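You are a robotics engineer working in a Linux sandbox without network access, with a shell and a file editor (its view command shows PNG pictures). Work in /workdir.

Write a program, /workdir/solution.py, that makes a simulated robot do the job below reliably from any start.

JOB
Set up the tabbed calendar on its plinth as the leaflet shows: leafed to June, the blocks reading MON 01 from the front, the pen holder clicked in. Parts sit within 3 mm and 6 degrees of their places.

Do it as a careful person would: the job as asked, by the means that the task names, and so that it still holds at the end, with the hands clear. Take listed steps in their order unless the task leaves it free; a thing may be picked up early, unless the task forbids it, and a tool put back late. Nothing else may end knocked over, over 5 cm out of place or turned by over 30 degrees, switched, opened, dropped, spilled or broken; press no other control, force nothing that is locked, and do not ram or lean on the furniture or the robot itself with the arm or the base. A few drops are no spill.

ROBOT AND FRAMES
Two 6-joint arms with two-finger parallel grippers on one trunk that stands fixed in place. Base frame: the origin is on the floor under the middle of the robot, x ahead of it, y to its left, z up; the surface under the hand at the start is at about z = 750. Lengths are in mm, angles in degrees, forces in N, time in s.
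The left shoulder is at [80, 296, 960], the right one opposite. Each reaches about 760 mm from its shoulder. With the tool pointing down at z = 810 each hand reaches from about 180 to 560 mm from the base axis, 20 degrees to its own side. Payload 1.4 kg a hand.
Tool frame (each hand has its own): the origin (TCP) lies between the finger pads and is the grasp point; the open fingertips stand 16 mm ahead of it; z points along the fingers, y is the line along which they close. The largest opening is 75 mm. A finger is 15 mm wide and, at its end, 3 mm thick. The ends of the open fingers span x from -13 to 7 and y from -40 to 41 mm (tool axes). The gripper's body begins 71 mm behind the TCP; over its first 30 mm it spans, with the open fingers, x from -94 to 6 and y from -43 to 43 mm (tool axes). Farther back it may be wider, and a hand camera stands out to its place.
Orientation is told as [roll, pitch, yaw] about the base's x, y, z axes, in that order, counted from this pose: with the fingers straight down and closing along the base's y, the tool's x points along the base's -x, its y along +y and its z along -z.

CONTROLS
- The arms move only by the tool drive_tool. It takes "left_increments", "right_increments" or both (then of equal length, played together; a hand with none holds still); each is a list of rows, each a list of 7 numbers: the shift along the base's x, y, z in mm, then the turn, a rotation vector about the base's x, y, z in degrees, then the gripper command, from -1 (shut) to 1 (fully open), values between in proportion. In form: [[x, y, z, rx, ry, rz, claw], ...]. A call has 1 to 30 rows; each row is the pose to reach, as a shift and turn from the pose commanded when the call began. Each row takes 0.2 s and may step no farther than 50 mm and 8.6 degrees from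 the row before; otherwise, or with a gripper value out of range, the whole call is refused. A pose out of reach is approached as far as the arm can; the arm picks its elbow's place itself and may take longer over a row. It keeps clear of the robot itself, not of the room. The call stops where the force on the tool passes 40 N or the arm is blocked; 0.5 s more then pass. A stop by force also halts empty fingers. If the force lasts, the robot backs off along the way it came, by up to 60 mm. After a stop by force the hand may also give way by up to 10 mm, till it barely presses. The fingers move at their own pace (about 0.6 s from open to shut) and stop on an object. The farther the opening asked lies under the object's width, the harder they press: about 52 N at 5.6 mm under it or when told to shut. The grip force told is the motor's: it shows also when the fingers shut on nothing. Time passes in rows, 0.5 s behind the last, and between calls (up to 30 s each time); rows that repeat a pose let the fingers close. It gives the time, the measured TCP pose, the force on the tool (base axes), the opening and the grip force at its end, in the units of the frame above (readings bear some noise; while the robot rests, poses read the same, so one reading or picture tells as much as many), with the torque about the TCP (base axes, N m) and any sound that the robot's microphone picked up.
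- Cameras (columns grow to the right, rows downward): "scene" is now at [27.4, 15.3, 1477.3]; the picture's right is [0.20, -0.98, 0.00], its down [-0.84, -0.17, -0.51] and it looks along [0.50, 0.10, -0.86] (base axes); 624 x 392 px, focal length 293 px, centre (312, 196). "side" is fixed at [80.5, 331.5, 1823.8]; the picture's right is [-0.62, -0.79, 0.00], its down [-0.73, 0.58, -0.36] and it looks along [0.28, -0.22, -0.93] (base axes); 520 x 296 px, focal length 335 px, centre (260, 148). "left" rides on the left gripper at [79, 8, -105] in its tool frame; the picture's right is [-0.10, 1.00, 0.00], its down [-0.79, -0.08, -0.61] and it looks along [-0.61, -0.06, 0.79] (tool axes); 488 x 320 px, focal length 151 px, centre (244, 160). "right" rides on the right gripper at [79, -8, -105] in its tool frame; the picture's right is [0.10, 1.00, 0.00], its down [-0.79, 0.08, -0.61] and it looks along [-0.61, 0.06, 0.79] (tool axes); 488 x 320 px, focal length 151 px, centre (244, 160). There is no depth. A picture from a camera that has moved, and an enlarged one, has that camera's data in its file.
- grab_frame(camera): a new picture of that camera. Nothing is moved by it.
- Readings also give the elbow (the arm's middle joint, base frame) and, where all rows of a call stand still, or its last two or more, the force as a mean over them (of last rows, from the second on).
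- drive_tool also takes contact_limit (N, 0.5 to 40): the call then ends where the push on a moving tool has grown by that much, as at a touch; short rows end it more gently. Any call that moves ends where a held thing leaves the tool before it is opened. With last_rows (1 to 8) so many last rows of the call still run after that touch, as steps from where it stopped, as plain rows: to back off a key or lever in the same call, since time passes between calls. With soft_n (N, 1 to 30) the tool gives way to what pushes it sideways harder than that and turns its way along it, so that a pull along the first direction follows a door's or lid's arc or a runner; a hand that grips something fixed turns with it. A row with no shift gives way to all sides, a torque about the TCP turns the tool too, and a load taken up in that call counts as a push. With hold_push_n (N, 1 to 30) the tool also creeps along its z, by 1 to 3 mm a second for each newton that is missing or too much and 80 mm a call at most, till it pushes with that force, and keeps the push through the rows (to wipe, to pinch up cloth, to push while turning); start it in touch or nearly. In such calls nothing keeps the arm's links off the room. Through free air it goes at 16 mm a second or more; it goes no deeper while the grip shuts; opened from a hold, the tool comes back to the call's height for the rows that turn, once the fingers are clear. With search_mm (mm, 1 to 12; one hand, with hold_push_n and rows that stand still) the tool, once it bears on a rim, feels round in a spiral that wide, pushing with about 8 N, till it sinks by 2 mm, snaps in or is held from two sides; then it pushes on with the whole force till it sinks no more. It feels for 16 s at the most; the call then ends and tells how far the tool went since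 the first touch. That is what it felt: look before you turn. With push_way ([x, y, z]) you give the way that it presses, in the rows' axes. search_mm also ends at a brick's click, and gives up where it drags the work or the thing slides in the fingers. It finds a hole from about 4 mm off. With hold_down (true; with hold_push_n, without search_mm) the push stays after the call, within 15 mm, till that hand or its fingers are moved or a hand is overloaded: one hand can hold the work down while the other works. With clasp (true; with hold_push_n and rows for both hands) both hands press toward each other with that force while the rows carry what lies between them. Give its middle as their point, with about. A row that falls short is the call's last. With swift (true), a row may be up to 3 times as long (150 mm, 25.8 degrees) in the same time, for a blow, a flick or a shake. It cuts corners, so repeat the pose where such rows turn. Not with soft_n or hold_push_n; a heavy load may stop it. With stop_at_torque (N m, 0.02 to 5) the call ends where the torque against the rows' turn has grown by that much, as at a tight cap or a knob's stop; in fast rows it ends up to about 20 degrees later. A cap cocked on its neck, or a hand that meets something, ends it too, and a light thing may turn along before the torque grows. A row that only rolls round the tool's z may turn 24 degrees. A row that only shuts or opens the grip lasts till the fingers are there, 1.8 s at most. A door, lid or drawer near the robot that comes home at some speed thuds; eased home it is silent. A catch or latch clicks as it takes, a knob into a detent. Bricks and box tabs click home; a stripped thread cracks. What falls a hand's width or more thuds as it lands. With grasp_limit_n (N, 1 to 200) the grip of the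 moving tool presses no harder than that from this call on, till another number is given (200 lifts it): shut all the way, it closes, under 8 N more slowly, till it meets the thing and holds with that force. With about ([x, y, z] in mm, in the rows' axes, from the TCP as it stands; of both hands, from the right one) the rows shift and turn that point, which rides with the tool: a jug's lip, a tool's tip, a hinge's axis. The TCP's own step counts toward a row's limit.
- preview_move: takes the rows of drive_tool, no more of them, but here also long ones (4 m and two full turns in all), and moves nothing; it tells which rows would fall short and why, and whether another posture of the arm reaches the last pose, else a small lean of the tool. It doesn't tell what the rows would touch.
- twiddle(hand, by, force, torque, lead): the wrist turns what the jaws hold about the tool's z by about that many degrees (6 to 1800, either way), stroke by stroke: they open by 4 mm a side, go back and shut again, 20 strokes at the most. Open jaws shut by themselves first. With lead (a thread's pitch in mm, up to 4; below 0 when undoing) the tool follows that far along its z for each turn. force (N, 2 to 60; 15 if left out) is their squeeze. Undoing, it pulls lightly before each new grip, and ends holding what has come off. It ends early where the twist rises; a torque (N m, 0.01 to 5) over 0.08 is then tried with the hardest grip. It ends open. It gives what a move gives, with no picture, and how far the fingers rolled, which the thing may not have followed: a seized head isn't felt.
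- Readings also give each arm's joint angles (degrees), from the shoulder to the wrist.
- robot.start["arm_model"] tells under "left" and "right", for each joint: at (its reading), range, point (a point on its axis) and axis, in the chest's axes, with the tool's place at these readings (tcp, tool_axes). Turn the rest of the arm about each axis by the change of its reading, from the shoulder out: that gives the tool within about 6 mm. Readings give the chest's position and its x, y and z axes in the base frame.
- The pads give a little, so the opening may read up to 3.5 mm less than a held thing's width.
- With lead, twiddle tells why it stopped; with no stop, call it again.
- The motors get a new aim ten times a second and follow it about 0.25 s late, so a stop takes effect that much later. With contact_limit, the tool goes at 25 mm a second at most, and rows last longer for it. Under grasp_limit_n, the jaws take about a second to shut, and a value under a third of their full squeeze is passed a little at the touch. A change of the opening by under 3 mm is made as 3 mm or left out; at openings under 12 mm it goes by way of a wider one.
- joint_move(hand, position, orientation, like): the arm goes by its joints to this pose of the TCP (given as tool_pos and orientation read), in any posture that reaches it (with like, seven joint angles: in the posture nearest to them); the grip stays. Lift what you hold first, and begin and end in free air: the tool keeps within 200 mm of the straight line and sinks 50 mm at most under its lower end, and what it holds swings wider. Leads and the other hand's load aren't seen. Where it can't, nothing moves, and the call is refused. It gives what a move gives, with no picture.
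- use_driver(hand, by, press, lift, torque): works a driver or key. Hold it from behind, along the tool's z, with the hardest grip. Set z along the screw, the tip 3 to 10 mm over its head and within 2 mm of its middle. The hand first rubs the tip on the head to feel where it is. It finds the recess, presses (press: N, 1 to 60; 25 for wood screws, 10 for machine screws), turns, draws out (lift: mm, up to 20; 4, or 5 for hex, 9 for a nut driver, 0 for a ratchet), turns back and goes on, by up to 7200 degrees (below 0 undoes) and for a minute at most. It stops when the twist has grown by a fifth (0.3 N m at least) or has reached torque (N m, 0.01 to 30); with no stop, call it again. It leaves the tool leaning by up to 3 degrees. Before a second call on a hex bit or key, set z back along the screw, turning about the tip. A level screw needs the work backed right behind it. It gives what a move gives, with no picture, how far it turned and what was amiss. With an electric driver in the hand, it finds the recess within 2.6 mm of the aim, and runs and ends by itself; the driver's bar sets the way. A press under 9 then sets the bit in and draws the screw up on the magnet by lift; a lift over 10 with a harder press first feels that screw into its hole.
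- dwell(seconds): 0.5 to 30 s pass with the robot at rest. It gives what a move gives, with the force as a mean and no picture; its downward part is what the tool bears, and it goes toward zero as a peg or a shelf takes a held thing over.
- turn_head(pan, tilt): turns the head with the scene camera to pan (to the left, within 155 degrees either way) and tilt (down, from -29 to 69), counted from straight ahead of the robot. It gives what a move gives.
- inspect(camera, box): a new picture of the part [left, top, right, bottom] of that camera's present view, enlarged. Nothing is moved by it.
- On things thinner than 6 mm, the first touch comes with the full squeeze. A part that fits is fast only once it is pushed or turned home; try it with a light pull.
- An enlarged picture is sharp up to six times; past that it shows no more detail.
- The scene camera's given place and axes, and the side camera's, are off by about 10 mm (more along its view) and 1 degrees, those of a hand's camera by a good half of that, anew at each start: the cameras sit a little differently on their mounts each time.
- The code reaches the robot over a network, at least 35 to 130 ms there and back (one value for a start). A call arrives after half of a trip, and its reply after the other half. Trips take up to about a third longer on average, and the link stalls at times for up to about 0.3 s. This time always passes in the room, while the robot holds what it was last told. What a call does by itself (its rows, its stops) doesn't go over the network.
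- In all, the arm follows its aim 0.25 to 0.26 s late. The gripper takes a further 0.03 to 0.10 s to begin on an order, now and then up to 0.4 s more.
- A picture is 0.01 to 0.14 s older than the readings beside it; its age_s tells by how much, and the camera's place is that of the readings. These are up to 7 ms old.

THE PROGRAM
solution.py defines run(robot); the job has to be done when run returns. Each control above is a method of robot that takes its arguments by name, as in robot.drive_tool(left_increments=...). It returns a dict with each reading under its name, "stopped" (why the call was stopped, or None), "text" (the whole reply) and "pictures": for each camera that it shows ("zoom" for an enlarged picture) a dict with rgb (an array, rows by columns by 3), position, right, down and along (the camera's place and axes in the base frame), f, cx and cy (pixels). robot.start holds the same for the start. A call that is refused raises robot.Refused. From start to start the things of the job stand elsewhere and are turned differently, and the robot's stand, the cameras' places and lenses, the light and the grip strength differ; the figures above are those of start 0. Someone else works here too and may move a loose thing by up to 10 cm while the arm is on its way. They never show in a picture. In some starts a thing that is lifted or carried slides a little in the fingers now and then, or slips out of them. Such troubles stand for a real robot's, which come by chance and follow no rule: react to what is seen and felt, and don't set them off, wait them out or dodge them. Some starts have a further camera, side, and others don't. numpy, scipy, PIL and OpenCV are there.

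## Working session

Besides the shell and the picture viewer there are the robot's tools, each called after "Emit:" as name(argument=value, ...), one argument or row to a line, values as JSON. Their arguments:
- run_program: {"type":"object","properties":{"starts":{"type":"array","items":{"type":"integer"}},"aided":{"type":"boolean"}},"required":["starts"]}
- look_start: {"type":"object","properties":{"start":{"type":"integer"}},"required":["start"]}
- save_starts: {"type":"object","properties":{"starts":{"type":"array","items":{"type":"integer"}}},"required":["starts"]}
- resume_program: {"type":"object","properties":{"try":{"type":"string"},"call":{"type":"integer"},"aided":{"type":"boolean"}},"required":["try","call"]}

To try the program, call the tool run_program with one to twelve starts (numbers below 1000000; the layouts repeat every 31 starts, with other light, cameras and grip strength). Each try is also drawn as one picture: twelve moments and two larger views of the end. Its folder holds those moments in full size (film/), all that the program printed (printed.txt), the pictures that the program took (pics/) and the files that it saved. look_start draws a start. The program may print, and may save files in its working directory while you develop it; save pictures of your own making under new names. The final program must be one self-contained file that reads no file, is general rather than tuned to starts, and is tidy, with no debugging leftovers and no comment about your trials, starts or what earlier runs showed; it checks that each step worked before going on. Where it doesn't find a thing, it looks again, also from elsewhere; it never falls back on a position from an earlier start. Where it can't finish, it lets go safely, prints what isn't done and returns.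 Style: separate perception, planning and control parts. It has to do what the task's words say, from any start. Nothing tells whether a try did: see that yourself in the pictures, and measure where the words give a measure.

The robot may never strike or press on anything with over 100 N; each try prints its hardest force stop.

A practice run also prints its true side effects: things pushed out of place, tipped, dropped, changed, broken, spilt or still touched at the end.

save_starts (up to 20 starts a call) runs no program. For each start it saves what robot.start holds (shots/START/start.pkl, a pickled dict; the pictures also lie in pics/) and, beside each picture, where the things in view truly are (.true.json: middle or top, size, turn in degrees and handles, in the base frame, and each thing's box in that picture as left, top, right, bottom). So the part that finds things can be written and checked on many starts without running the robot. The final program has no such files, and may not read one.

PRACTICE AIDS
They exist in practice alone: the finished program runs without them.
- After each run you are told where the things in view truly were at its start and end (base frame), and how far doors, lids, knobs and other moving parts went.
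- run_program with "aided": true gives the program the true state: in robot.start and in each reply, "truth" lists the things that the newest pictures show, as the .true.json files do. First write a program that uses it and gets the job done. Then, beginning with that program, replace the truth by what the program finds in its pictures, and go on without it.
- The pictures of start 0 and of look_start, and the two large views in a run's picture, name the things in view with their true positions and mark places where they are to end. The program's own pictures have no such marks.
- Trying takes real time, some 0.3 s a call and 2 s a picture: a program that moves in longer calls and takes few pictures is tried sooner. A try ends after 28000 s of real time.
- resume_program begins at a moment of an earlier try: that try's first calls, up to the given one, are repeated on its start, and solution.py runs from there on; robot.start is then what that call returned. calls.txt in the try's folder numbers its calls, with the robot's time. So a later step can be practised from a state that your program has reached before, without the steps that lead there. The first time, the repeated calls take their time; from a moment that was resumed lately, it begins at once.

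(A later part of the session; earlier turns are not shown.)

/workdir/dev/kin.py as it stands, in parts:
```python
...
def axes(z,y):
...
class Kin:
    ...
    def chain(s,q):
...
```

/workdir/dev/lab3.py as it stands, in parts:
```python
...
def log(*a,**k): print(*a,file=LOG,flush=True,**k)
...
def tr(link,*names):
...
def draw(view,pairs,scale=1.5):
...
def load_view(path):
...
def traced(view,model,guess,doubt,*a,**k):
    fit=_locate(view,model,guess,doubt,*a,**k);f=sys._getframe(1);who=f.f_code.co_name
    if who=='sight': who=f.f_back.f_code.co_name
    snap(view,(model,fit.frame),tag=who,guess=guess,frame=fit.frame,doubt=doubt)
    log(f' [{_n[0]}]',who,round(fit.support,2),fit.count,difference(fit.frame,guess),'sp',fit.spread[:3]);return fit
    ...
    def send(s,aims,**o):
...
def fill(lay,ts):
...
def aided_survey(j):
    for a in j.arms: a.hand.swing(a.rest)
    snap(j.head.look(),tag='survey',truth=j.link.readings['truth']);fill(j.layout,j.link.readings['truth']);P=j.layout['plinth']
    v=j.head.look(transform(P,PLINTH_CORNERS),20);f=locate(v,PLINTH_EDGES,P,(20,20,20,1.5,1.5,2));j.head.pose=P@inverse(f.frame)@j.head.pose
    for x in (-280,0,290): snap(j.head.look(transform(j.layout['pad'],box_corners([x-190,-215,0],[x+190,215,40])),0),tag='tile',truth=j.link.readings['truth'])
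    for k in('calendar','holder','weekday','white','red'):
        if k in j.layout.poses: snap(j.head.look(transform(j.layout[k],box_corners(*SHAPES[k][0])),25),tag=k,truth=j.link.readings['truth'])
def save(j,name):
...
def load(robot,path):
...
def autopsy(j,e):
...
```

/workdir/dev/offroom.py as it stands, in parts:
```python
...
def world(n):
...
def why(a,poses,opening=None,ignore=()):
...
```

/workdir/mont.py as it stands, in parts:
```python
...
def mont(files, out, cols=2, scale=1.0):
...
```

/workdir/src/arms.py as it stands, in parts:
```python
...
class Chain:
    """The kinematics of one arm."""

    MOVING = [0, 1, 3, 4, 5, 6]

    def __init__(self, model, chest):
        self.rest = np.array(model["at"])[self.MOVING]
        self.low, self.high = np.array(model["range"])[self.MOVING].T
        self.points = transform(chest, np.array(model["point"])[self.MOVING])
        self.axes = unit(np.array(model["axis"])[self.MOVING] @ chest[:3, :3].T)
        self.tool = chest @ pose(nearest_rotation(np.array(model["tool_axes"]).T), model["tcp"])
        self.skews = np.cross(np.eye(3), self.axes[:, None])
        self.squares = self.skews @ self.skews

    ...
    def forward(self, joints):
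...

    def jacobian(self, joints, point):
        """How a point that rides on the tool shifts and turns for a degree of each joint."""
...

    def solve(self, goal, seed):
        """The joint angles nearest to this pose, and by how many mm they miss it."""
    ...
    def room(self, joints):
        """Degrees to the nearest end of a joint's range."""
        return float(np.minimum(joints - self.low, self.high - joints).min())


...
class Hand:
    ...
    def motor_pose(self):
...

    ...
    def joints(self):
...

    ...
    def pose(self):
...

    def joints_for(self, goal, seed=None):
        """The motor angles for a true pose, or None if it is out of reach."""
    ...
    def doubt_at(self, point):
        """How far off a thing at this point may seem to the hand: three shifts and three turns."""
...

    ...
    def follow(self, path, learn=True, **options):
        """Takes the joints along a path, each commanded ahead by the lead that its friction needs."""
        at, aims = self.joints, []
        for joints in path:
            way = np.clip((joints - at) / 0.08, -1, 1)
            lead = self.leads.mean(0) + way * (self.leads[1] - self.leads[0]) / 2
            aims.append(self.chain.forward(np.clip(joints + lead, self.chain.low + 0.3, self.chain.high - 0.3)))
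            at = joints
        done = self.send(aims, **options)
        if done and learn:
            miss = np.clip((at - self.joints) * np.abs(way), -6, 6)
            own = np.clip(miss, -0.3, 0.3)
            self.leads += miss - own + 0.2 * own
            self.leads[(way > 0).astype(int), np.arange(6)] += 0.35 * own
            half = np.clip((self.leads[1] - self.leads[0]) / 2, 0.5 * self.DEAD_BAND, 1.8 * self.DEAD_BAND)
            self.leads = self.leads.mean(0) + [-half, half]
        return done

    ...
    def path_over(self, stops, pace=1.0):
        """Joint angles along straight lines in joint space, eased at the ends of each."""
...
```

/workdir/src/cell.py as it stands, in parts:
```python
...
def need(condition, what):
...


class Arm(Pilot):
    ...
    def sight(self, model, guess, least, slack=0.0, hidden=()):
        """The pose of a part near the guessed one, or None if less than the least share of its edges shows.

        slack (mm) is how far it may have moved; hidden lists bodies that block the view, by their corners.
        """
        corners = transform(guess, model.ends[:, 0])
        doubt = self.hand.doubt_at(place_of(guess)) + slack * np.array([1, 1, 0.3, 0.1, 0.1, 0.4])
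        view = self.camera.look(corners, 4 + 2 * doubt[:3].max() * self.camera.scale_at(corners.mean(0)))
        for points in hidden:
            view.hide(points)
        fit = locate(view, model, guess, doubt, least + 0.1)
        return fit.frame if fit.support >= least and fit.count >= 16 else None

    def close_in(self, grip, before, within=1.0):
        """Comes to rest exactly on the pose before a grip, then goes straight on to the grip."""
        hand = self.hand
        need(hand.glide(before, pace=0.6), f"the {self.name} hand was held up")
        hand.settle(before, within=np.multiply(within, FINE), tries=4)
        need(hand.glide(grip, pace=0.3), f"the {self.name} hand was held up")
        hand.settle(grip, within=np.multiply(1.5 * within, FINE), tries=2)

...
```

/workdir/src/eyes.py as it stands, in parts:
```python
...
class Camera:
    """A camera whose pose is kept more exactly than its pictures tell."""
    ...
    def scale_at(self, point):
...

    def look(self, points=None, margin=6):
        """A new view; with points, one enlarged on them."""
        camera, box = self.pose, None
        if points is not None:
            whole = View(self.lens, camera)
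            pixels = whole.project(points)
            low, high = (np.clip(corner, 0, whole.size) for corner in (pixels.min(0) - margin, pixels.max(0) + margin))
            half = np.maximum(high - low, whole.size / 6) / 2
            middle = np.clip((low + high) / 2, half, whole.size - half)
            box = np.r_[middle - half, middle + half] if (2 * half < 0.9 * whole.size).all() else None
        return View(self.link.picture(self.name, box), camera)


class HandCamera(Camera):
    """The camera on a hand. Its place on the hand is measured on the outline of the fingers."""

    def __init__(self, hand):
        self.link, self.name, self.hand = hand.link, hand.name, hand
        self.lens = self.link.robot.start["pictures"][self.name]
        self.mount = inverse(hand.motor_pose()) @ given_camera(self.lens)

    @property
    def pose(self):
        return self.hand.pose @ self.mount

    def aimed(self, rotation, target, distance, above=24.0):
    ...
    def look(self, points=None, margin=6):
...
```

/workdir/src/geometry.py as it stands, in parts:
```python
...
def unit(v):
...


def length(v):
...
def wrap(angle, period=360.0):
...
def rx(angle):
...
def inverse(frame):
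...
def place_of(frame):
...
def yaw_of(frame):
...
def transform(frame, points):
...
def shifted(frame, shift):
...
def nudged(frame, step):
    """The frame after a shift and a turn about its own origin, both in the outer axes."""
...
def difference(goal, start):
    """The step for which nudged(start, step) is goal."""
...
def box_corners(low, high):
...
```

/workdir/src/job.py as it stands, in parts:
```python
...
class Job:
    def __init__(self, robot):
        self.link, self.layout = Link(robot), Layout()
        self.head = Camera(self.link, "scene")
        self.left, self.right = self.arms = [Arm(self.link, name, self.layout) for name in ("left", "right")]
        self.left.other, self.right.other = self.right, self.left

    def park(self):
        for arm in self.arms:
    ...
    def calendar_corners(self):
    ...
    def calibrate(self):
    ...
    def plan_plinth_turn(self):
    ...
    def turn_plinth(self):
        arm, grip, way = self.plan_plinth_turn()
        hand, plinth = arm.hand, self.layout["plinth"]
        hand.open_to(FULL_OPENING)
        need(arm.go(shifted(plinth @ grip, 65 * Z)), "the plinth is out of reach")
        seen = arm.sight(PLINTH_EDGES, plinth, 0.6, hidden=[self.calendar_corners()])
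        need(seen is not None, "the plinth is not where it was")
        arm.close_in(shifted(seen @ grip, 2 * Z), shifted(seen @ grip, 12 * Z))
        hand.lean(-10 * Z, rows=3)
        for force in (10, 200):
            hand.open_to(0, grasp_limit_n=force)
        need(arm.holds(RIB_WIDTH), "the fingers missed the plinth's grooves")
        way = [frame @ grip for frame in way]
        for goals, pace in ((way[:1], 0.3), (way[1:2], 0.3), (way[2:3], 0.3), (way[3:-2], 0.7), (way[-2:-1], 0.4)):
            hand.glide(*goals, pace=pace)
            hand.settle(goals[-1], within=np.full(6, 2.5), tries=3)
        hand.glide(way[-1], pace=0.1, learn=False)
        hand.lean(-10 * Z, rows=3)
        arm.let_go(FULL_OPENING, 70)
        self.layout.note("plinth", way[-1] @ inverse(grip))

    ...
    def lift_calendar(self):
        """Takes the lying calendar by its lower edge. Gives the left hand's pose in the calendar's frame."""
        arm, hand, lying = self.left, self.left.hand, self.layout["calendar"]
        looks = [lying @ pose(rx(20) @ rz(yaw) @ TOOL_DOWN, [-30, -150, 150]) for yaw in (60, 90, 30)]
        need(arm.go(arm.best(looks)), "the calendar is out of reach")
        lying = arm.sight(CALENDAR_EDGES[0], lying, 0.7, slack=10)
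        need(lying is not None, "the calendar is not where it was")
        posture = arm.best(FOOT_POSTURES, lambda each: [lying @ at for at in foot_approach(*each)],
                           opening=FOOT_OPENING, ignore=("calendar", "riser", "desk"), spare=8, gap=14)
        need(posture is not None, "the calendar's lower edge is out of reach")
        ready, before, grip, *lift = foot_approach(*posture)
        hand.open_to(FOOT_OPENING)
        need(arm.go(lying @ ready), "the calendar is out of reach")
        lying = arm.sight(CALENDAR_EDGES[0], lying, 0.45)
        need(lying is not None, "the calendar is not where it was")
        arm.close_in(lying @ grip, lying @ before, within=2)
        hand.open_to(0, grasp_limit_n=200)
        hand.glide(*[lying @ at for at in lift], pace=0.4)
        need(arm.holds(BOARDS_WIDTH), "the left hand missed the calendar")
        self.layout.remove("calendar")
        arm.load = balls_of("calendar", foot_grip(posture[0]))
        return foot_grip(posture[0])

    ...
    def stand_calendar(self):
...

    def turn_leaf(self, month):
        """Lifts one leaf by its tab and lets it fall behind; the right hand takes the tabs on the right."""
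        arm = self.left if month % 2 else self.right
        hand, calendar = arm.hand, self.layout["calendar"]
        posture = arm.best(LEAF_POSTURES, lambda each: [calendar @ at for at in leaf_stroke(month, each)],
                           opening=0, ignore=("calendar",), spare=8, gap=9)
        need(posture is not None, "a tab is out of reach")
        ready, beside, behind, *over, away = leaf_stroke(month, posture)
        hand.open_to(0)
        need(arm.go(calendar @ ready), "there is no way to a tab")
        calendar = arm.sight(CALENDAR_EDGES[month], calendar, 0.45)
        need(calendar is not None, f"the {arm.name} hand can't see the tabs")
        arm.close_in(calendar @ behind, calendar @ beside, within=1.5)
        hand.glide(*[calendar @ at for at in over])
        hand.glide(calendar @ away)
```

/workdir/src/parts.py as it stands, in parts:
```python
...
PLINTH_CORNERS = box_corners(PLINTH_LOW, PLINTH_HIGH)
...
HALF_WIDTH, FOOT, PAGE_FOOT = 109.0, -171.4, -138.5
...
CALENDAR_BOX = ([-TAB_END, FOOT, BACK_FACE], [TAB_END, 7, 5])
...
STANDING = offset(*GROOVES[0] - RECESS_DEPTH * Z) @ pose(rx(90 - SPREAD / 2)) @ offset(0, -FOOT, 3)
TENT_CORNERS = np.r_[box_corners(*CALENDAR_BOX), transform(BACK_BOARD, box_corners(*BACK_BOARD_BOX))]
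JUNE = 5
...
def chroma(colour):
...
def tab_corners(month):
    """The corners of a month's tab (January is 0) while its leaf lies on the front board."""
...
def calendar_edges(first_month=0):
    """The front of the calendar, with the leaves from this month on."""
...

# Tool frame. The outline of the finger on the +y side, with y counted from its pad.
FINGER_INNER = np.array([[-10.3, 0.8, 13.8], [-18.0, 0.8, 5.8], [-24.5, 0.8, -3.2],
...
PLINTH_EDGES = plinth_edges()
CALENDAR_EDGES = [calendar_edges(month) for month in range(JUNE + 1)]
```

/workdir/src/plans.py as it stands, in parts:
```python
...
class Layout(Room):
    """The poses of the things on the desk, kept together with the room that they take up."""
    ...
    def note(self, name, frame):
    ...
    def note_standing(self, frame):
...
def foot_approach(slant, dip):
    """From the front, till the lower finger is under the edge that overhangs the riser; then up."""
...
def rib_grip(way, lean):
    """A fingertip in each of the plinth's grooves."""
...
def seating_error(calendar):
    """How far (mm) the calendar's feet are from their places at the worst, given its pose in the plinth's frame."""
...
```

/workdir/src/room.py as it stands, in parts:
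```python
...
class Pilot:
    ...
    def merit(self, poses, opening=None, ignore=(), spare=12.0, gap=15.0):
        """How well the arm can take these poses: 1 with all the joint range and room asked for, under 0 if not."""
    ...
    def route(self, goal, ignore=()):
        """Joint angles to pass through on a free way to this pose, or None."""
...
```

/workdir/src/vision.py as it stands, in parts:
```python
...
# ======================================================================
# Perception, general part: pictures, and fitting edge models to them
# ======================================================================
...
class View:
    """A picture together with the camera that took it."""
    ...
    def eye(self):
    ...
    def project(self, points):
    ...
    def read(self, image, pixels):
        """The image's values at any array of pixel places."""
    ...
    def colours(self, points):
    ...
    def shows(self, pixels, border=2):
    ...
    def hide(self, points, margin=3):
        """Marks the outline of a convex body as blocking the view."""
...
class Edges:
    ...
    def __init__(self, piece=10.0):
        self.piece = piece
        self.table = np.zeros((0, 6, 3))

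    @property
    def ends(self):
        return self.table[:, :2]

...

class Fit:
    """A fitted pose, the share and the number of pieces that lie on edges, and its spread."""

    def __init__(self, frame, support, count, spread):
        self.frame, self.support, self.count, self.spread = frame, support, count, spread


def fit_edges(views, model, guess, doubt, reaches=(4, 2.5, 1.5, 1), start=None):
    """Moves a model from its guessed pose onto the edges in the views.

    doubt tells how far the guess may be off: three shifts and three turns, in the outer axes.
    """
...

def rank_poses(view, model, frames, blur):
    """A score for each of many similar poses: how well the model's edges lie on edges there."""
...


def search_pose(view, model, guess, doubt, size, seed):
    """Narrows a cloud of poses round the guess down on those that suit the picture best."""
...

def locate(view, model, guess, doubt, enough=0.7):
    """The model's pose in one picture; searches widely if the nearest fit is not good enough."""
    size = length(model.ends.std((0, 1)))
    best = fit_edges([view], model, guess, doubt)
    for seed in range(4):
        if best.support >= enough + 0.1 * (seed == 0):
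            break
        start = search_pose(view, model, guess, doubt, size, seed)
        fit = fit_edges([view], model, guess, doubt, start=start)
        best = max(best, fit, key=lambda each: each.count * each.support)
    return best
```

```bash
cd /workdir && cat > /tmp/j.py <<'E'
import numpy as np,glob
np.set_printoptions(precision=1,suppress=True,linewidth=200)
for f in sorted(glob.glob('/workdir/runs/0*/joints.txt')):
    print(f)
    for l in open(f):
        v=np.array(l.split(),float);q0,q,a,b=v[5:11],v[11:17],v[17:23],v[23:29]
        if a[2]<50 and v[3]: print(int(v[0]),int(v[1]),int(v[2]),'q0',q0[1:4],'q',q[1:4],'aim',a[1:4],'a-q',(a-q)[1:4])
E
python3 /tmp/j.py | head -90
```

```text
/workdir/runs/029_start12/joints.txt
/workdir/runs/029_start3/joints.txt
/workdir/runs/030_start12/joints.txt
34 0 3 q0 [35.5 79.4 47. ] q [48.4 49.2 70.5] aim [49.6 47.6 71.5] a-q [ 1.2 -1.6  0.9]
40 0 20 q0 [ 4.5 91.4 81.6] q [67.9 27.8 82.1] aim [71.5 22.  84.5] a-q [ 3.7 -5.8  2.4]
42 0 3 q0 [67.9 27.8 82.1] q [71.2 35.2 71.9] aim [72.8 33.  72.6] a-q [ 1.6 -2.2  0.6]
43 0 1 q0 [71.2 35.2 71.9] q [70.2 34.6 72.4] aim [69.3 34.8 72.1] a-q [-0.9  0.2 -0.2]
44 0 1 q0 [70.2 34.6 72.4] q [69.6 37.6 71.6] aim [70.3 35.7 72.8] a-q [ 0.7 -1.9  1.2]
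45 0 1 q0 [69.6 37.6 71.6] q [69.3 36.5 71. ] aim [69.7 33.1 72. ] a-q [ 0.4 -3.4  1.1]
46 0 1 q0 [69.3 36.5 71. ] q [69.2 35.5 72.4] aim [69.5 35.2 72.4] a-q [ 0.2 -0.2  0. ]
47 0 2 q0 [69.2 35.5 72.4] q [69.5 38.6 69.1] aim [70.7 38.3 68.6] a-q [ 1.2 -0.3 -0.4]
48 0 1 q0 [69.5 38.6 69.1] q [69.3 39.3 68.7] aim [69.7 38.8 69. ] a-q [ 0.3 -0.5  0.2]
49 0 1 q0 [69.3 39.3 68.7] q [69.4 39.1 69. ] aim [69.5 38.  69.4] a-q [ 0.1 -1.1  0.4]
50 0 3 q0 [69.4 39.1 69. ] q [69.4 39.2 68.7] aim [69.9 39.4 67.5] a-q [ 0.6  0.2 -1.2]
51 0 1 q0 [69.4 39.2 68.7] q [69.3 39.4 68.6] aim [69.9 39.4 67.5] a-q [ 0.6  0.1 -1.1]
52 0 1 q0 [69.3 39.4 68.6] q [69.4 39.3 68.7] aim [69.9 39.4 67.5] a-q [ 0.6  0.1 -1.1]
53 0 1 q0 [69.4 39.3 68.7] q [69.4 39.1 69. ] aim [67.9 39.5 69.5] a-q [-1.5  0.3  0.4]
54 0 1 q0 [69.4 39.1 69. ] q [69.4 39.  69.2] aim [69.  37.  70.4] a-q [-0.4 -2.   1.2]
55 0 1 q0 [69.4 39.  69.2] q [69.7 38.4 69.5] aim [69.1 36.5 71.2] a-q [-0.5 -1.8  1.7]
56 0 1 q0 [69.7 38.4 69.5] q [69.8 38.2 69.8] aim [69.3 36.1 71.9] a-q [-0.4 -2.1  2.1]
74 1 18 q0 [ 7.  88.6 83.7] q [65.3 33.7 79.9] aim [65.2 34.7 79.5] a-q [-0.1  1.  -0.4]
76 1 2 q0 [65.3 33.7 79.9] q [64.6 47.9 68. ] aim [64.9 48.4 68.2] a-q [0.4 0.5 0.2]
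77 1 1 q0 [64.6 47.9 68. ] q [64.7 45.2 69.8] aim [63.9 45.9 69.4] a-q [-0.7  0.6 -0.4]
78 1 1 q0 [64.7 45.2 69.8] q [64.5 47.7 67.5] aim [64.1 48.2 67.3] a-q [-0.4  0.5 -0.2]
79 1 1 q0 [64.5 47.7 67.5] q [64.4 47.3 67.9] aim [62.6 47.8 67.5] a-q [-1.8  0.4 -0.4]
80 1 1 q0 [64.4 47.3 67.9] q [64.3 47.4 67.7] aim [63.6 46.6 67.9] a-q [-0.7 -0.8  0.3]
81 1 1 q0 [64.3 47.4 67.7] q [64.8 46.3 67.3] aim [65.6 46.6 66.6] a-q [ 0.8  0.2 -0.6]
82 1 1 q0 [64.8 46.3 67.3] q [64.7 48.6 66.2] aim [64.6 49.7 65.6] a-q [-0.1  1.2 -0.7]
86 1 1 q0 [64.7 49.4 65.1] q [65.3 48.2 66.3] aim [66. 47. 68.] a-q [ 0.7 -1.1  1.7]
87 1 1 q0 [65.3 48.2 66.3] q [65.6 47.1 67.4] aim [65.  45.9 69.2] a-q [-0.6 -1.2  1.8]
88 1 1 q0 [65.6 47.1 67.4] q [65.9 46.7 67.6] aim [65.3 45.3 69.7] a-q [-0.7 -1.4  2.1]
89 1 1 q0 [65.9 46.7 67.6] q [66.4 45.9 68.2] aim [65.7 44.4 70.5] a-q [-0.7 -1.6  2.3]
90 1 2 q0 [66.4 45.9 68.2] q [65.8 47.  67.3] aim [64.2 46.7 68.6] a-q [-1.6 -0.3  1.3]
91 1 1 q0 [65.8 47.  67.3] q [65.8 47.  67.6] aim [65.3 44.3 70.7] a-q [-0.5 -2.7  3.1]
92 1 1 q0 [65.8 47.  67.6] q [66.6 44.6 69.4] aim [65.3 43.4 71.3] a-q [-1.3 -1.3  1.9]
93 1 2 q0 [66.6 44.6 69.4] q [66.1 46.2 67.5] aim [63.9 46.6 68.6] a-q [-2.2  0.3  1.2]
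94 1 1 q0 [66.1 46.2 67.5] q [66.1 45.7 68.8] aim [65.1 44.  71. ] a-q [-1.  -1.7  2.2]
95 1 3 q0 [66.1 45.7 68.8] q [65.7 47.1 67.2] aim [63.2 46.9 68.7] a-q [-2.5 -0.2  1.5]
96 1 1 q0 [65.7 47.1 67.2] q [65.7 47.  67.3] aim [64.5 44.5 70.6] a-q [-1.3 -2.5  3.3]
97 1 1 q0 [65.7 47.  67.3] q [65.8 45.9 68.8] aim [64.5 43.7 71.5] a-q [-1.2 -2.2  2.7]
98 1 2 q0 [65.8 45.9 68.8] q [65.  48.3 66.9] aim [62.8 46.5 69.3] a-q [-2.2 -1.8  2.4]
99 1 1 q0 [65.  48.3 66.9] q [65.3 45.7 68.8] aim [63.9 44.3 70.5] a-q [-1.5 -1.4  1.8]
100 1 1 q0 [65.3 45.7 68.8] q [65.3 47.4 67.3] aim [64.1 46.7 68.9] a-q [-1.2 -0.7  1.7]
101 1 1 q0 [65.3 47.4 67.3] q [65.4 48.  66.6] aim [65.4 47.3 68. ] a-q [ 0.1 -0.7  1.4]
102 1 3 q0 [65.4 48.  66.6] q [65.4 48.  66.5] aim [66.1 48.3 66.4] a-q [ 0.7  0.3 -0.1]
103 1 1 q0 [65.4 48.  66.5] q [65.3 48.1 66.3] aim [66.1 48.3 66.4] a-q [0.8 0.2 0. ]
104 1 4 q0 [65.3 48.1 66.3] q [63.8 33.  83.2] aim [63.9 32.9 83.3] a-q [ 0.1 -0.1  0.1]
/workdir/runs/030_start3/joints.txt
26 0 17 q0 [ 6.8 90.9 82.8] q [48.2 39.8 71. ] aim [47.9 41.6 69.7] a-q [-0.3  1.8 -1.3]
/workdir/runs/031_start12/joints.txt
2 0 20 q0 [ 4.5 91.4 81.7] q [68.1 29.1 81.6] aim [71.1 22.4 84.6] a-q [ 3.1 -6.6  3. ]
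6 0 2 q0 [68.1 29.3 81.6] q [56.5 50.7 70.7] aim [56.3 49.6 71.2] a-q [-0.2 -1.1  0.5]
10 0 3 q0 [56.2 51.3 70.4] q [67.4 38.2 72.1] aim [68.8 36.1 73.3] a-q [ 1.4 -2.1  1.2]
```

```bash
cd /workdir && cat > solution.py <<'E'
import sys; sys.path.insert(0,'/workdir/dev')
from lab3 import *
def run(robot):
    j=load(robot,'/workdir/runs/030_start12/calibrated.pkl');a=j.right;h=a.hand;np.set_printoptions(precision=2)
    P=j.layout['plinth'];g=shifted(P@rib_grip(0,0),65*Z)
    def watch(tag):
        aim=h.chain.solve(h.aim,h.joints)[0];log(tag,'q',h.joints.round())
        for k in range(4):
            log('   ',j.link.readings['clock'],aim-h.joints,difference(h.aim,h.motor_pose())[:3].round(1));h.send([h.aim]*3)
    for k,goal in enumerate((g,shifted(g,[0,0,-40]),shifted(g,[0,-8,-40]),shifted(g,[0,0,-40]),shifted(g,[0,-30,0]),shifted(g,[0,-10,0]))):
        h.leads=np.array([-h.DEAD_BAND,h.DEAD_BAND])
        stops=a.route(goal);h.follow(h.path_over(stops),learn=False);watch(k)
E
```

```text
(no output)
```

Emit:
resume_program(
  try="030_start12",
  call=37,
)

```text
start 12: the program ran to its end; ended at 93 s after 31 calls; force stops 0; side effects: none; picture: runs/032_start12/film.png
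truly, at the start (base frame, mm): calendar plinth middle [409.0, 61.0, 764.0], turned 80.0 degrees; date cube middle [542.0, -315.0, 769.0], turned 128.0 degrees; tabbed calendar middle [377.0, 339.0, 794.0], turned -91.0 degrees; weekday block middle [306.0, -270.0, 770.0], turned -83.0 degrees; date cube middle [252.0, -299.0, 770.0], turned -155.0 degrees; desk pen middle [475.0, -292.0, 827.0], turned -90.0 degrees; pen holder middle [476.0, -234.0, 807.0], turned -91.0 degrees; desk pad middle [379.0, 39.0, 752.0], turned -91.0 degrees; tabbed january leaf middle [386.0, 337.0, 798.0], turned to -0.0 degrees (shut 0.0, open 329.0); tabbed march leaf middle [386.0, 337.0, 798.0], turned to -0.0 degrees (shut 0.0, open 329.0); tabbed may leaf middle [386.0, 337.0, 797.0], turned to -0.0 degrees (shut 0.0, open 329.0); back board middle [366.0, 339.0, 792.0], turned to -0.0 degrees (shut 0.0, open 28.0); tabbed july leaf middle [387.0, 337.0, 797.0], turned to -0.0 degrees (shut 0.0, open 329.0); tabbed september leaf middle [387.0, 337.0, 796.0], turned to -0.0 degrees (shut 0.0, open 329.0); tabbed november leaf middle [387.0, 337.0, 796.0], turned to -0.0 degrees (shut 0.0, open 329.0); drilled block middle [476.0, -262.0, 772.0], turned -91.0 degrees
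truly, at the end (base frame, mm): calendar plinth middle [409.0, 61.0, 764.0], turned 80.0 degrees; date cube middle [542.0, -315.0, 769.0], turned 128.0 degrees; tabbed calendar middle [377.0, 339.0, 794.0], turned -91.0 degrees; weekday block middle [306.0, -270.0, 770.0], turned -83.0 degrees; date cube middle [252.0, -299.0, 770.0], turned -155.0 degrees; desk pen middle [475.0, -292.0, 827.0], turned -90.0 degrees; pen holder middle [476.0, -234.0, 807.0], turned -91.0 degrees; desk pad middle [379.0, 39.0, 752.0], turned -91.0 degrees; leaflet middle [663.0, -16.0, 883.0], turned -91.0 degrees; tabbed january leaf middle [386.0, 337.0, 798.0], turned to -0.0 degrees (shut 0.0, open 329.0); tabbed march leaf middle [386.0, 337.0, 798.0], turned to -0.0 degrees (shut 0.0, open 329.0); tabbed may leaf middle [386.0, 337.0, 797.0], turned to -0.0 degrees (shut 0.0, open 329.0); tabbed july leaf middle [387.0, 337.0, 797.0], turned to -0.0 degrees (shut 0.0, open 329.0); tabbed september leaf middle [387.0, 337.0, 796.0], turned to -0.0 degrees (shut 0.0, open 329.0); tabbed november leaf middle [387.0, 337.0, 796.0], turned to -0.0 degrees (shut 0.0, open 329.0); back board middle [366.0, 339.0, 792.0], turned to -0.0 degrees (shut 0.0, open 28.0)
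truly, parts that move: tabbed january leaf turns from 0 (shut) to 329 (open) degrees: -0 at the start, -0 to -0 on the way, -0 at the end; tabbed march leaf turns from 0 (shut) to 329 (open) degrees: -0 at the start, -0 to -0 on the way, -0 at the end; tabbed may leaf turns from 0 (shut) to 329 (open) degrees: -0 at the start, -0 to -0 on the way, -0 at the end; back board turns from 0 (shut) to 28 (open) degrees: -0 at the start, -0 to -0 on the way, -0 at the end; tabbed july leaf turns from 0 (shut) to 329 (open) degrees: -0 at the start, -0 to -0 on the way, -0 at the end; tabbed september leaf turns from 0 (shut) to 329 (open) degrees: -0 at the start, -0 to -0 on the way, -0 at the end; tabbed november leaf turns from 0 (shut) to 329 (open) degrees: -0 at the start, -0 to -0 on the way, -0 at the end; tabbed february leaf turns from 0 (shut) to 329 (open) degrees: -0 at the start, -0 to -0 on the way, -0 at the end
```

```bash
cd /workdir && cat runs/032_start12/log.txt
```

```text
0 q [ 52.  73.  18.  86.  90. -27.]
    59.4 [ 0.19 -1.75  4.55 -0.85  0.27  0.21] [-5.8 -6.  -3.4]
    60.6 [ 0.23 -2.62  6.52 -1.72  0.27  0.25] [-6.7 -6.5 -4.2]
    61.8 [ 0.23 -2.62  6.52 -1.72  0.27  0.25] [-6.7 -6.5 -4.2]
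    63.0 [ 0.23 -2.62  6.52 -1.72  0.27  0.25] [-6.7 -6.5 -4.2]
1 q [ 52.  67.  37.  72.  90. -27.]
    65.5 [-0.04 -0.04 -0.13  0.31  0.42 -0.14] [ 0.9 -1.5  1.2]
    66.6 [-0.04 -0.17 -0.61  0.25  0.41 -0.13] [2.5 0.6 4.1]
    67.8 [-0.04 -0.17 -0.61  0.25  0.41 -0.13] [2.5 0.6 4.1]
    69.0 [-0.04 -0.17 -0.61  0.25  0.41 -0.13] [2.5 0.6 4.1]
2 q [ 52.  65.  43.  70.  90. -28.]
    71.1 [-0.35 -0.88  0.17 -0.13  0.17 -0.31] [ 4.1 -0.7  6.4]
    72.3 [-0.35 -0.82  0.04 -0.06  0.17 -0.31] [ 4.2 -0.6  6.5]
    73.5 [-0.35 -0.82  0.04 -0.06  0.17 -0.31] [ 4.2 -0.6  6.5]
    74.7 [-0.35 -0.82  0.04 -0.06  0.17 -0.31] [ 4.2 -0.6  6.5]
3 q [ 52.  67.  39.  71.  90. -27.]
    76.8 [ 0.41  2.03 -2.99  1.8   0.17  0.36] [-2.5  2.1 -4. ]
    78.0 [ 0.42  2.01 -2.9   1.74  0.17  0.37] [-2.6  2.1 -4.2]
    79.2 [ 0.42  2.01 -2.9   1.74  0.17  0.37] [-2.6  2.1 -4.2]
    80.4 [ 0.42  2.01 -2.9   1.74  0.17  0.37] [-2.6  2.1 -4.2]
4 q [ 50.  57.  49.  72.  90. -29.]
    82.7 [-0.08 -0.67  0.15 -0.2   0.23 -0.26] [2.1 0.2 4.6]
    84.0 [-0.09 -0.7  -0.01 -0.09  0.18 -0.17] [2.2 0.5 5.5]
    85.2 [-0.09 -0.7  -0.01 -0.09  0.18 -0.17] [2.2 0.5 5.5]
    86.3 [-0.09 -0.7  -0.01 -0.09  0.18 -0.17] [2.2 0.5 5.5]
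5 q [ 52.  64.  36.  78.  90. -27.]
    88.6 [ 0.24  0.99 -1.15  0.52  0.03  0.2 ] [-1.3  1.6 -3.2]
    89.8 [ 0.22  1.   -1.17  0.53  0.03  0.27] [-1.2  1.5 -3.2]
    90.9 [ 0.22  1.   -1.17  0.53  0.03  0.27] [-1.2  1.5 -3.2]
    92.1 [ 0.22  1.   -1.17  0.53  0.03  0.27] [-1.2  1.5 -3.2]
```

```bash
cd /workdir && python3 - <<'E'
import re
s=open('src/vision.py').read()
s=s.replace('''# Perception, general part: pictures, and fitting edge models to them''','''# Perception, general part: pictures, and fitting models of parts to them''')
s=s.replace('''        self.table = np.zeros((0, 6, 3))

    @property
    def ends(self):''','''        self.table = np.zeros((0, 6, 3))
        self.prints = None

    @property
    def ends(self):''')
s=s.replace('''class Fit:
    """A fitted pose''','''def flat_pictures(view, squares, half):
    """The squares (frames, z outward) as seen from straight above, a pixel to a mm."""
    grid = np.arange(-half - 0.25, half + 0.3, 0.5)
    flat = np.stack(np.meshgrid(grid, grid), -1)
    points = np.einsum("nij,yxj->nyxi", squares[:, :3, :2], flat) + squares[:, None, None, :3, 3]
    fine = view.colours(points)
    return [cv2.GaussianBlur(cv2.resize(each, None, fx=0.5, fy=0.5, interpolation=cv2.INTER_AREA), (0, 0), 0.6)
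            for each in fine]


def peak_of(scores):
    """The place of the highest score, counted from the middle, or None if it lies on the border."""
    row, column = np.unravel_index(scores.argmax(), scores.shape)
    if not (0 < row < len(scores) - 1 and 0 < column < len(scores) - 1):
        return None
    lines = np.array([scores[row, column - 1:column + 2], scores[row - 1:row + 2, column]])
    fraction = 0.5 * (lines @ [-1, 0, 1]) / np.maximum(lines @ [-1, 2, -1], 1e-6)
    return np.array([column, row]) + fraction - (len(scores) - 1) / 2


class Prints:
    """Small pictures of what is printed on a part, each with its square's frame in the part's frame."""

    HALF = 9

    def __init__(self, squares, patterns):
        self.squares, self.patterns = np.array(squares), patterns

    def matches(self, view, frame, reach):
        """For each square in plain view: its number, the pixel where it was found, and its likeness."""
        squares = frame @ self.squares
        corners = np.array([transform(square, box_corners([-self.HALF, -self.HALF, 0], [self.HALF, self.HALF, 0]))
                            for square in squares])
        facing = (unit(view.eye - squares[:, :3, 3]) * squares[:, :3, 2]).sum(-1) > 0.1
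        shown = np.flatnonzero(facing & view.shows(view.project(corners)).all(1))
        for k, picture in zip(shown, flat_pictures(view, squares[shown], self.HALF + int(reach) + 2)):
            scores = cv2.matchTemplate(picture, self.patterns[k], cv2.TM_CCOEFF_NORMED)
            peak = peak_of(scores)
            place = transform(squares[k], [0, 0, 0] if peak is None else [*peak, 0])
            yield k, view.project(place), 0.0 if peak is None else float(scores.max())


def find_prints(view, prints, frame, reach):
    """As find_edges, with each square as two edges: one across the picture, one down it."""
    found = list(prints.matches(view, frame, reach)) * 2
    middles = transform(frame, prints.squares[[each[0] for each in found], :3, 3])
    likeness = np.array([each[2] for each in found])
    return (middles, np.array([each[1] for each in found]).reshape(-1, 2),
            np.repeat(np.eye(2), len(found) // 2, 0), np.clip((likeness - 0.45) / 0.3, 0, 1))


class Fit:
    """A fitted pose''')
a=s.index('def fit_edges');b=s.index('def rank_poses')
s=s[:a]+'''def fit_pose(sources, guess, doubt, reaches=(4, 2.5, 1.5, 1), start=None):
    """Moves a part from its guessed pose onto what is found of it. A source is a view and a model.

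    doubt tells how far the guess may be off: three shifts and three turns, in the outer axes.
    """
    prior = np.diag(1 / np.square(np.asarray(doubt, float)))
    frame = guess if start is None else start
    normal, support, count = prior, 0.0, 0
    for reach in reaches:
        found = [(find_prints if isinstance(model, Prints) else find_edges)(view, model, frame, reach)
                 for view, model in sources]
        local = [transform(inverse(frame), each[0]) for each in found]
        for _ in range(4):
            normal, pull, near = prior.copy(), prior @ difference(guess, frame), []
            for (view, _), points, (_, pixels, normals, clear) in zip(sources, local, found):
                points = transform(frame, points)
                depth = np.maximum((points - view.eye) @ view.camera[:3, 2], 20)
                at = view.project(points)
                lean = -((at - view.centre) * normals).sum(-1, keepdims=True) / view.focal
                slope = np.c_[normals, lean] @ view.camera[:3, :3].T * (view.focal / depth)[:, None]
                slope = np.c_[slope, np.radians(np.cross(points - frame[:3, 3], slope))]
                miss = ((pixels - at) * normals).sum(-1)
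                noise = np.hypot(0.5, 0.15 * view.focal / depth)
                width = np.maximum(noise, 0.3 * reach * view.focal / depth)
                weight = clear / (1 + (miss / width) ** 2) ** 2 / noise ** 2
                normal += slope.T @ (slope * weight[:, None])
                pull += slope.T @ (miss * weight)
                near.append((np.abs(miss) < 1.6 * noise) * np.minimum(2 * clear, 1))
            frame = nudged(frame, np.linalg.solve(normal, pull))
        near = np.concatenate(near)
        support, count = (float(near.mean()) if len(near) else 0.0), int(near.sum())
    return Fit(frame, support, count, np.sqrt(np.diag(np.linalg.inv(normal))))


'''+s[b:]
a=s.index('def locate')
s=s[:a]+'''def locate(view, model, guess, doubt, enough=0.7):
    """The model's pose in one picture; searches widely if the nearest fit is not good enough."""
    def worth(fit):
        return fit.count * fit.support - 0.5 * np.square(difference(fit.frame, guess) / doubt).sum()

    def refined(start):
        if model.prints is None:
            return fit_pose([(view, model)], guess, doubt, start=start)
        start = fit_pose([(view, model.prints)], guess, doubt, (18, 12, 6, 3), start).frame
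        return fit_pose([(view, model), (view, model.prints)], guess, doubt, (2, 1.5, 1), start)

    best = refined(guess)
    for seed in range(4):
        if best.support >= enough + 0.1 * (seed == 0):
            break
        best = max(best, refined(search_pose(view, model, guess, doubt, length(model.ends.std((0, 1))), seed)), key=worth)
    return best
'''
open('src/vision.py','w').write(s)

s=open('src/parts.py').read()
s=s.replace('''# Tool frame. The outline''','''def tab_square(month):
    corners = tab_corners(month)
    return pose(rx(-1.5), corners.mean(0) + np.sign(corners[0, 0]) * X)


def calendar_models(view, frame):
    """The calendar's front for each month up to June, with the print that this view shows of it."""
    page = [pose(rx(-1.5), [x, y, 1 + 3.7 * y / PAGE_FOOT]) for x in range(-96, 97, 16) for y in range(-126, -15, 15)]
    squares = np.array([tab_square(month) for month in range(12)] + page)
    patterns = flat_pictures(view, frame @ squares, Prints.HALF)
    grain = [cv2.cornerMinEigenVal(pattern.mean(-1), 13)[Prints.HALF, Prints.HALF] for pattern in patterns[12:]]
    models = [calendar_edges(month) for month in range(JUNE + 1)]
    for month, model in enumerate(models):
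        chosen = [*range(month, 12), *(12 + np.argsort(grain)[-45:] if month == 0 else [])]
        model.prints = Prints(squares[chosen], [patterns[k] for k in chosen])
    return models


# Tool frame. The outline''')
s=s.replace("CALENDAR_EDGES = [calendar_edges(month) for month in range(JUNE + 1)]\n","CALENDAR_EDGES = calendar_edges(0)\n")
open('src/parts.py','w').write(s)
E
cat > /tmp/t.py <<'E'
from lab3 import *
import time
R='/workdir/runs/030_start3/'
v,d=load_view(R+'view_006.pkl');lay=Layout();fill(lay,d['truth'])
f=locate(v,CALENDAR_EDGES,lay['calendar'],(8,8,4,1,1,3));print(f.support,f.count,difference(f.frame,lay['calendar']))
M=calendar_models(v,f.frame)
ims=[draw(v,[(CALENDAR_EDGES,f.frame)],1.2)]
for n in (26,27,28,29,30,32,34,40,42):
    v,d=load_view(R+f'view_{n:03d}.pkl');t=time.time()
    f=locate(v,M[0],d['guess'],d['doubt'],0.6)
    p=fit_pose([(v,M[0].prints)],d['guess'],d['doubt'],(2,1.5,1),f.frame)
    print(n,round(f.support,2),f.count,difference(f.frame,d['guess']),'vs old',difference(f.frame,d['frame']),'prints',round(p.support,2),p.count,difference(p.frame,f.frame),round(time.time()-t,2))
    if n in(27,28,29,34,42): ims.append(draw(v,[(M[0],f.frame)],1.3))
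for k,im in enumerate(ims): cv2.imwrite(f'/tmp/m{k}.png',im)
os.system('python3 /workdir/mont.py /tmp/a.png 3 1 '+' '.join(f'/tmp/m{k}.png' for k in range(len(ims))))
E
./py /tmp/t.py
```

```text
0.8923076923076924 116 [-3.5 -0.1  1.2 -0.1  0.7 -0. ]
26 0.97 215 [-1.5 -3.1 -0.4  0.1  0.5 -0.5] vs old [-0.3 -0.   0.1  0.1  0.2  0.1] prints 1.0 106 [-0.1  0.1 -0.   0.1  0.1  0. ] 0.78
27 0.9 208 [-1.9  7.3 -1.3  0.3  1.   1. ] vs old [ 0.9  0.5  0.1  0.2 -0.3  0.4] prints 1.0 112 [ 0.   0.1  0.1 -0.  -0.   0.1] 0.75
28 0.85 199 [-2.8 -6.8 -7.6  1.6  1.4 -1. ] vs old [ 1.   0.7 -2.6  1.   0.8  0.3] prints 1.0 110 [ 0.  -0.  -0.2  0.1  0.3  0.1] 0.79
29 0.73 177 [ 3.4 -3.7 -4.2  1.2  0.8 -0.2] vs old [ 0.3 -0.2 -0.7  0.2  0.3  0.1] prints 0.89 102 [-0.1 -0.1 -0.1 -0.   0.1 -0. ] 0.78
30 0.83 188 [-0.9 -3.4 -6.3 -1.1 -0.9 -0.9] vs old [ 1.  -0.3  0.4 -0.1  0.6 -0.2] prints 0.95 99 [0.1 0.3 0.1 0.1 0.3 0.2] 0.67
32 0.83 192 [-2.5 -0.8  1.5 -0.3  0.4 -0.1] vs old [ 0.5  0.   0.5 -0.1  0.4 -0. ] prints 0.97 105 [-0.   0.3  0.1  0.   0.2  0.2] 0.66
34 0.83 191 [ 1.  -5.6 -0.  -0.4  0.3 -0.6] vs old [ 1.4 -0.5  0.2 -0.1  0.7 -0.1] prints 0.98 106 [0.1 0.2 0.1 0.1 0.2 0.1] 0.68
40 0.83 194 [-0.1 -2.7 -0.3 -0.2  0.4 -0.3] vs old [ 0.6  0.   0.3 -0.1  0.4 -0. ] prints 0.96 106 [0.1 0.1 0.  0.  0.2 0.1] 0.68
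42 0.69 129 [-0.3 -0.6 -3.3 -0.3  0.4  0. ] vs old [-8.4 -2.6  1.9  0.4 -0.5  0.9] prints 1.0 94 [-0.2 -0.2  0.   0.  -0.  -0.1] 1.15
```

```bash
cd /workdir && python3 - <<'E'
s=open('src/arms.py').read()
s=s.replace('''        """Degrees to the nearest end of a joint's range."""
        return float(np.minimum(joints - self.low, self.high - joints).min())''','''        """Degrees to the nearest end of a joint's range, or to an elbow too straight to be steered well."""
        return float(min(*(joints - self.low), *(self.high - joints), joints[2] - self.STRAIGHT_ELBOW))

    def telling_part(self, joints, change):
        """A change of the joints without the part that hardly moves the tool."""
        slope = self.jacobian(joints, place_of(self.forward(joints))) * np.repeat([1, 4], 3)[:, None]
        return np.linalg.solve(slope.T @ slope + 2 * np.eye(6), slope.T @ slope @ change)''')
s=s.replace('''    MOVING = [0, 1, 3, 4, 5, 6]
''','''    MOVING = [0, 1, 3, 4, 5, 6]
    STRAIGHT_ELBOW = 26.0
''')
s=s.replace('''            miss = np.clip((at - self.joints) * np.abs(way), -6, 6)
''','''            miss = np.clip(self.chain.telling_part(at, at - self.joints) * np.abs(way), -4, 4)
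''')
open('src/arms.py','w').write(s)
E
cat > /tmp/t.py <<'E'
from offroom import *
from job import *
import time
for n in range(20):
    lay,L,R=world(n)
    j=Job.__new__(Job);j.layout=lay;j.left,j.right=j.arms=[L,R]
    out=[]
    for k in range(4):
        if abs(wrap(yaw_of(lay['plinth'])-yaw_of(lay['pad'])))<=8: break
        try: arm,grip,way=j.plan_plinth_turn()
        except Trouble as e: out.append('NONE');break
        out.append((arm.name,len(way),round(yaw_of(way[-1])),[round(arm.hand.joints_for(w@grip)[2]) for w in (lay['plinth'],way[-1])]));lay.note('plinth',way[-1])
    if out: print(n,out)
E
./py /tmp/t.py
```

```text
2 [('right', 15, -90, [87, 55])]
12 [('right', 15, -71, [38, 68]), ('left', 8, -91, [49, 50])]
15 [('right', 8, -90, [61, 50])]
```

```bash
cd /workdir && python3 - <<'E'
s=open('src/eyes.py').read()
s=s.replace('''        return View(self.link.picture(self.name, box), camera)

''','''        return View(self.link.picture(self.name, box), camera)

    def sight(self, model, guess, doubt, least, hidden=()):
        """The pose of a part near the guessed one, or None if less than the least share of it shows.

        hidden lists bodies that block the view, by their corners.
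        """
        corners = transform(guess, model.ends[:, 0])
        view = self.look(corners, 4 + 2 * max(doubt[:3]) * self.scale_at(corners.mean(0)))
        for points in hidden:
            view.hide(points)
        fit = locate(view, model, guess, doubt, least + 0.1)
        return fit.frame if fit.support >= least and fit.count >= 16 else None

''')
open('src/eyes.py','w').write(s)
s=open('src/cell.py').read()
a=s.index('        """The pose of a part near');b=s.index('    def close_in')
s=s[:a]+'''        """As Camera.sight, for a part that may have moved by slack (mm)."""
        doubt = self.hand.doubt_at(place_of(guess)) + slack * np.array([1, 1, 0.3, 0.1, 0.1, 0.4])
        return self.camera.sight(model, guess, doubt, least, hidden)

'''+s[b:]
open('src/cell.py','w').write(s)
s=open('src/job.py').read()
s=s.replace('CALENDAR_EDGES[','self.calendars[')
s=s.replace('''        self.left.other, self.right.other = self.right, self.left
''','''        self.left.other, self.right.other = self.right, self.left
        self.calendars = []
''')
s=s.replace('''    def turn_leaf(self, month):''','''    def shown_month(self):
        """Measures the standing calendar and its plinth anew. Gives the month of the first tab in front."""
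        self.park()
        plinth, calendar = self.layout["plinth"], self.layout["calendar"]
        view = self.head.look(np.r_[transform(plinth, PLINTH_CORNERS), transform(calendar, TENT_CORNERS)], 10)
        front = locate(view, self.calendars[JUNE], calendar, (6, 6, 2, 2, 2, 3))
        in_front = [month for month in range(12) if tab_shows(view, self.calendars[0].prints, front.frame, month)]
        view.hide(transform(front.frame, TENT_CORNERS))
        base = locate(view, PLINTH_EDGES, plinth, (5, 5, 0.3, 0.1, 0.1, 2))
        need(len(in_front) > 3 and base.support > 0.5, "the calendar is not to be seen on its plinth")
        self.layout.note("plinth", base.frame)
        self.layout.note_standing(front.frame)
        return in_front[0]

    def turn_leaf(self, month):''')
open('src/job.py','w').write(s)
s=open('src/parts.py').read()
s=s.replace('''# Tool frame. The outline''','''def tab_shows(view, prints, frame, month):
    """Whether a month's tab, with its colour and its name, lies in front."""
    tab = Prints(prints.squares[month:month + 1], prints.patterns[month:month + 1])
    likeness = max((found[2] for found in tab.matches(view, frame, 2)), default=0)
    colour = flat_pictures(view, frame @ tab.squares, Prints.HALF)[0].mean((0, 1))
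    return likeness > 0.6 and chroma(colour) @ chroma(tab.patterns[0].mean((0, 1))) > 0.85


# Tool frame. The outline''')
open('src/parts.py','w').write(s)
s=open('dev/lab3.py').read()
s=s.replace("    if who=='sight': who=f.f_back.f_code.co_name\n","    while who=='sight': f=f.f_back;who=f.f_code.co_name\n")
s=s.replace('''    for k in('calendar','holder','weekday','white','red'):''','''    C=j.layout['calendar'];v=j.head.look(transform(C,box_corners(*CALENDAR_BOX)),12);j.calendars=calendar_models(v,locate(v,CALENDAR_EDGES,C,(8,8,4,1,1,3)).frame)
    for k in('holder','weekday','white','red'):''')
open('dev/lab3.py','w').write(s)
E
cat > solution.py <<'E'
import sys; sys.path.insert(0,'/workdir/dev')
from lab3 import *
def run(robot):
    j=Job(robot)
    try:
        aided_survey(j);j.calibrate();save(j,'calibrated')
        while abs(wrap(yaw_of(j.layout['plinth'])-yaw_of(j.layout['pad'])))>8:
            j.turn_plinth();j.park();j.layout.note('plinth',j.head.sight(PLINTH_EDGES,j.layout['plinth'],(8,8,.3,.1,.1,4),0.5,[j.calendar_corners()]));tr(j.link,'plinth');log(place_of(j.layout['plinth']),yaw_of(j.layout['plinth']));save(j,'turned')
        j.stand_calendar();save(j,'stood')
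        for m in range(6):
            k=j.shown_month() if not getattr(sys.modules['lab3'],'MOCK',0) else m
            log('month',k,'seat',round(seating_error(inverse(j.layout['plinth'])@j.layout['calendar']),1),difference(inverse(j.layout['plinth'])@j.layout['calendar'],STANDING));tr(j.link,'tabbed cal')
            if k>=5: break
            j.turn_leaf(k)
        j.park();save(j,'leafed')
    except Trouble as e: autopsy(j,e)
E
./py dev/mock.py 3 12
```

```text
mock 3 clock 165.4 calls 116 cpu 6
TROUBLE the plinth is out of reach
mock 12 clock 46.0 calls 41 cpu 9
```

```bash
cd /workdir && python3 - <<'E'
s=open('src/job.py').read()
s=s.replace('''        need(arm.go(shifted(plinth @ grip, 65 * Z)), "the plinth is out of reach")
''','''        homeward = unit((hand.chain.points[0] - place_of(plinth)) * [1, 1, 0])
        above = [shifted(plinth @ grip, 60 * Z + way * homeward) for way in (0, 20, 40, 60)]
        need(arm.go(arm.best(above, spare=15)), "the plinth is out of reach")
''')
open('src/job.py','w').write(s)
E
./py dev/mock.py 12 2 15
```

```text
TROUBLE the calendar's lower edge is out of reach
mock 12 clock 102.8 calls 82 cpu 9
mock 2 clock 195.4 calls 138 cpu 6
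mock 15 clock 188.6 calls 135 cpu 6
```

```bash
cd /workdir && cat > /tmp/t.py <<'E'
from offroom import *
for n in range(20):
    lay,L,R=world(n)
    if n in(2,12,15): lay.note('plinth',lay['pad']@pose(None,[37,25,18]))
    C=lay['calendar'];out=[]
    for p in FOOT_POSTURES:
        out.append(round(L.merit([C@a for a in foot_approach(*p)],FOOT_OPENING,("calendar","riser","desk"),spare=8,gap=14),2))
    print(n,place_of(C),out, why(L,[C@a for a in foot_approach(*FOOT_POSTURES[0])],FOOT_OPENING,("calendar","riser","desk")) if max(out)<1 else '')
E
./py /tmp/t.py
```

```text
0 [519.5 453.  795. ] [1.0, -0.1, 1.0, 1.0, 0.31, 1.0] 
1 [507.5 386.  795. ] [1.0, 1.0, 1.0, 1.0, 1.0, 1.0] 
2 [507.5 247.  795. ] [1.0, 1.0, np.float64(0.1), 1.0, 1.0, np.float64(0.79)] 
3 [561.5 379.  795. ] [1.0, 1.0, 1.0, 1.0, 1.0, 1.0] 
4 [508.5 280.4 795. ] [1.0, 1.0, 1.0, 1.0, 1.0, 1.0] 
5 [512.5 432.  795. ] [1.0, 0.59, 1.0, 1.0, 0.99, 1.0] 
6 [554.5 377.  795. ] [1.0, 1.0, 1.0, 1.0, 1.0, 1.0] 
7 [509.5 382.  795. ] [1.0, 1.0, 1.0, 1.0, 1.0, 1.0] 
8 [504.5 256.  795. ] [1.0, 1.0, np.float64(0.36), 1.0, 1.0, np.float64(0.95)] 
9 [506.5 369.  795. ] [1.0, 1.0, 1.0, 1.0, 1.0, 1.0] 
10 [514.5 400.  795. ] [1.0, 1.0, 1.0, 1.0, 1.0, 1.0] 
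11 [514.5 400.  795. ] [1.0, 1.0, 1.0, 1.0, 1.0, 1.0] 
12 [458.5 337.6 795. ] [1.0, 1.0, 1.0, 1.0, 1.0, 1.0] 
13 [464.5 250.  795. ] [np.float64(0.34), np.float64(0.79), np.float64(-1.13), np.float64(0.76), 1.0, np.float64(-0.91)] 
14 [563.5 454.  795. ] [1.0, 0.26, 1.0, 1.0, 0.55, 1.0] 
15 [507.5 301.  795. ] [1.0, 1.0, 1.0, 1.0, 1.0, 1.0] 
16 [464.5 400.  795. ] [1.0, 0.96, 1.0, 1.0, 1.0, 1.0] 
17 [511.5 283.6 795. ] [1.0, 1.0, 1.0, 1.0, 1.0, 1.0] 
18 [514.5 300.  795. ] [1.0, 1.0, 1.0, 1.0, 1.0, 1.0] 
19 [564.5 250.  795. ] [1.0, 1.0, 1.0, 1.0, 1.0, 1.0] 
```

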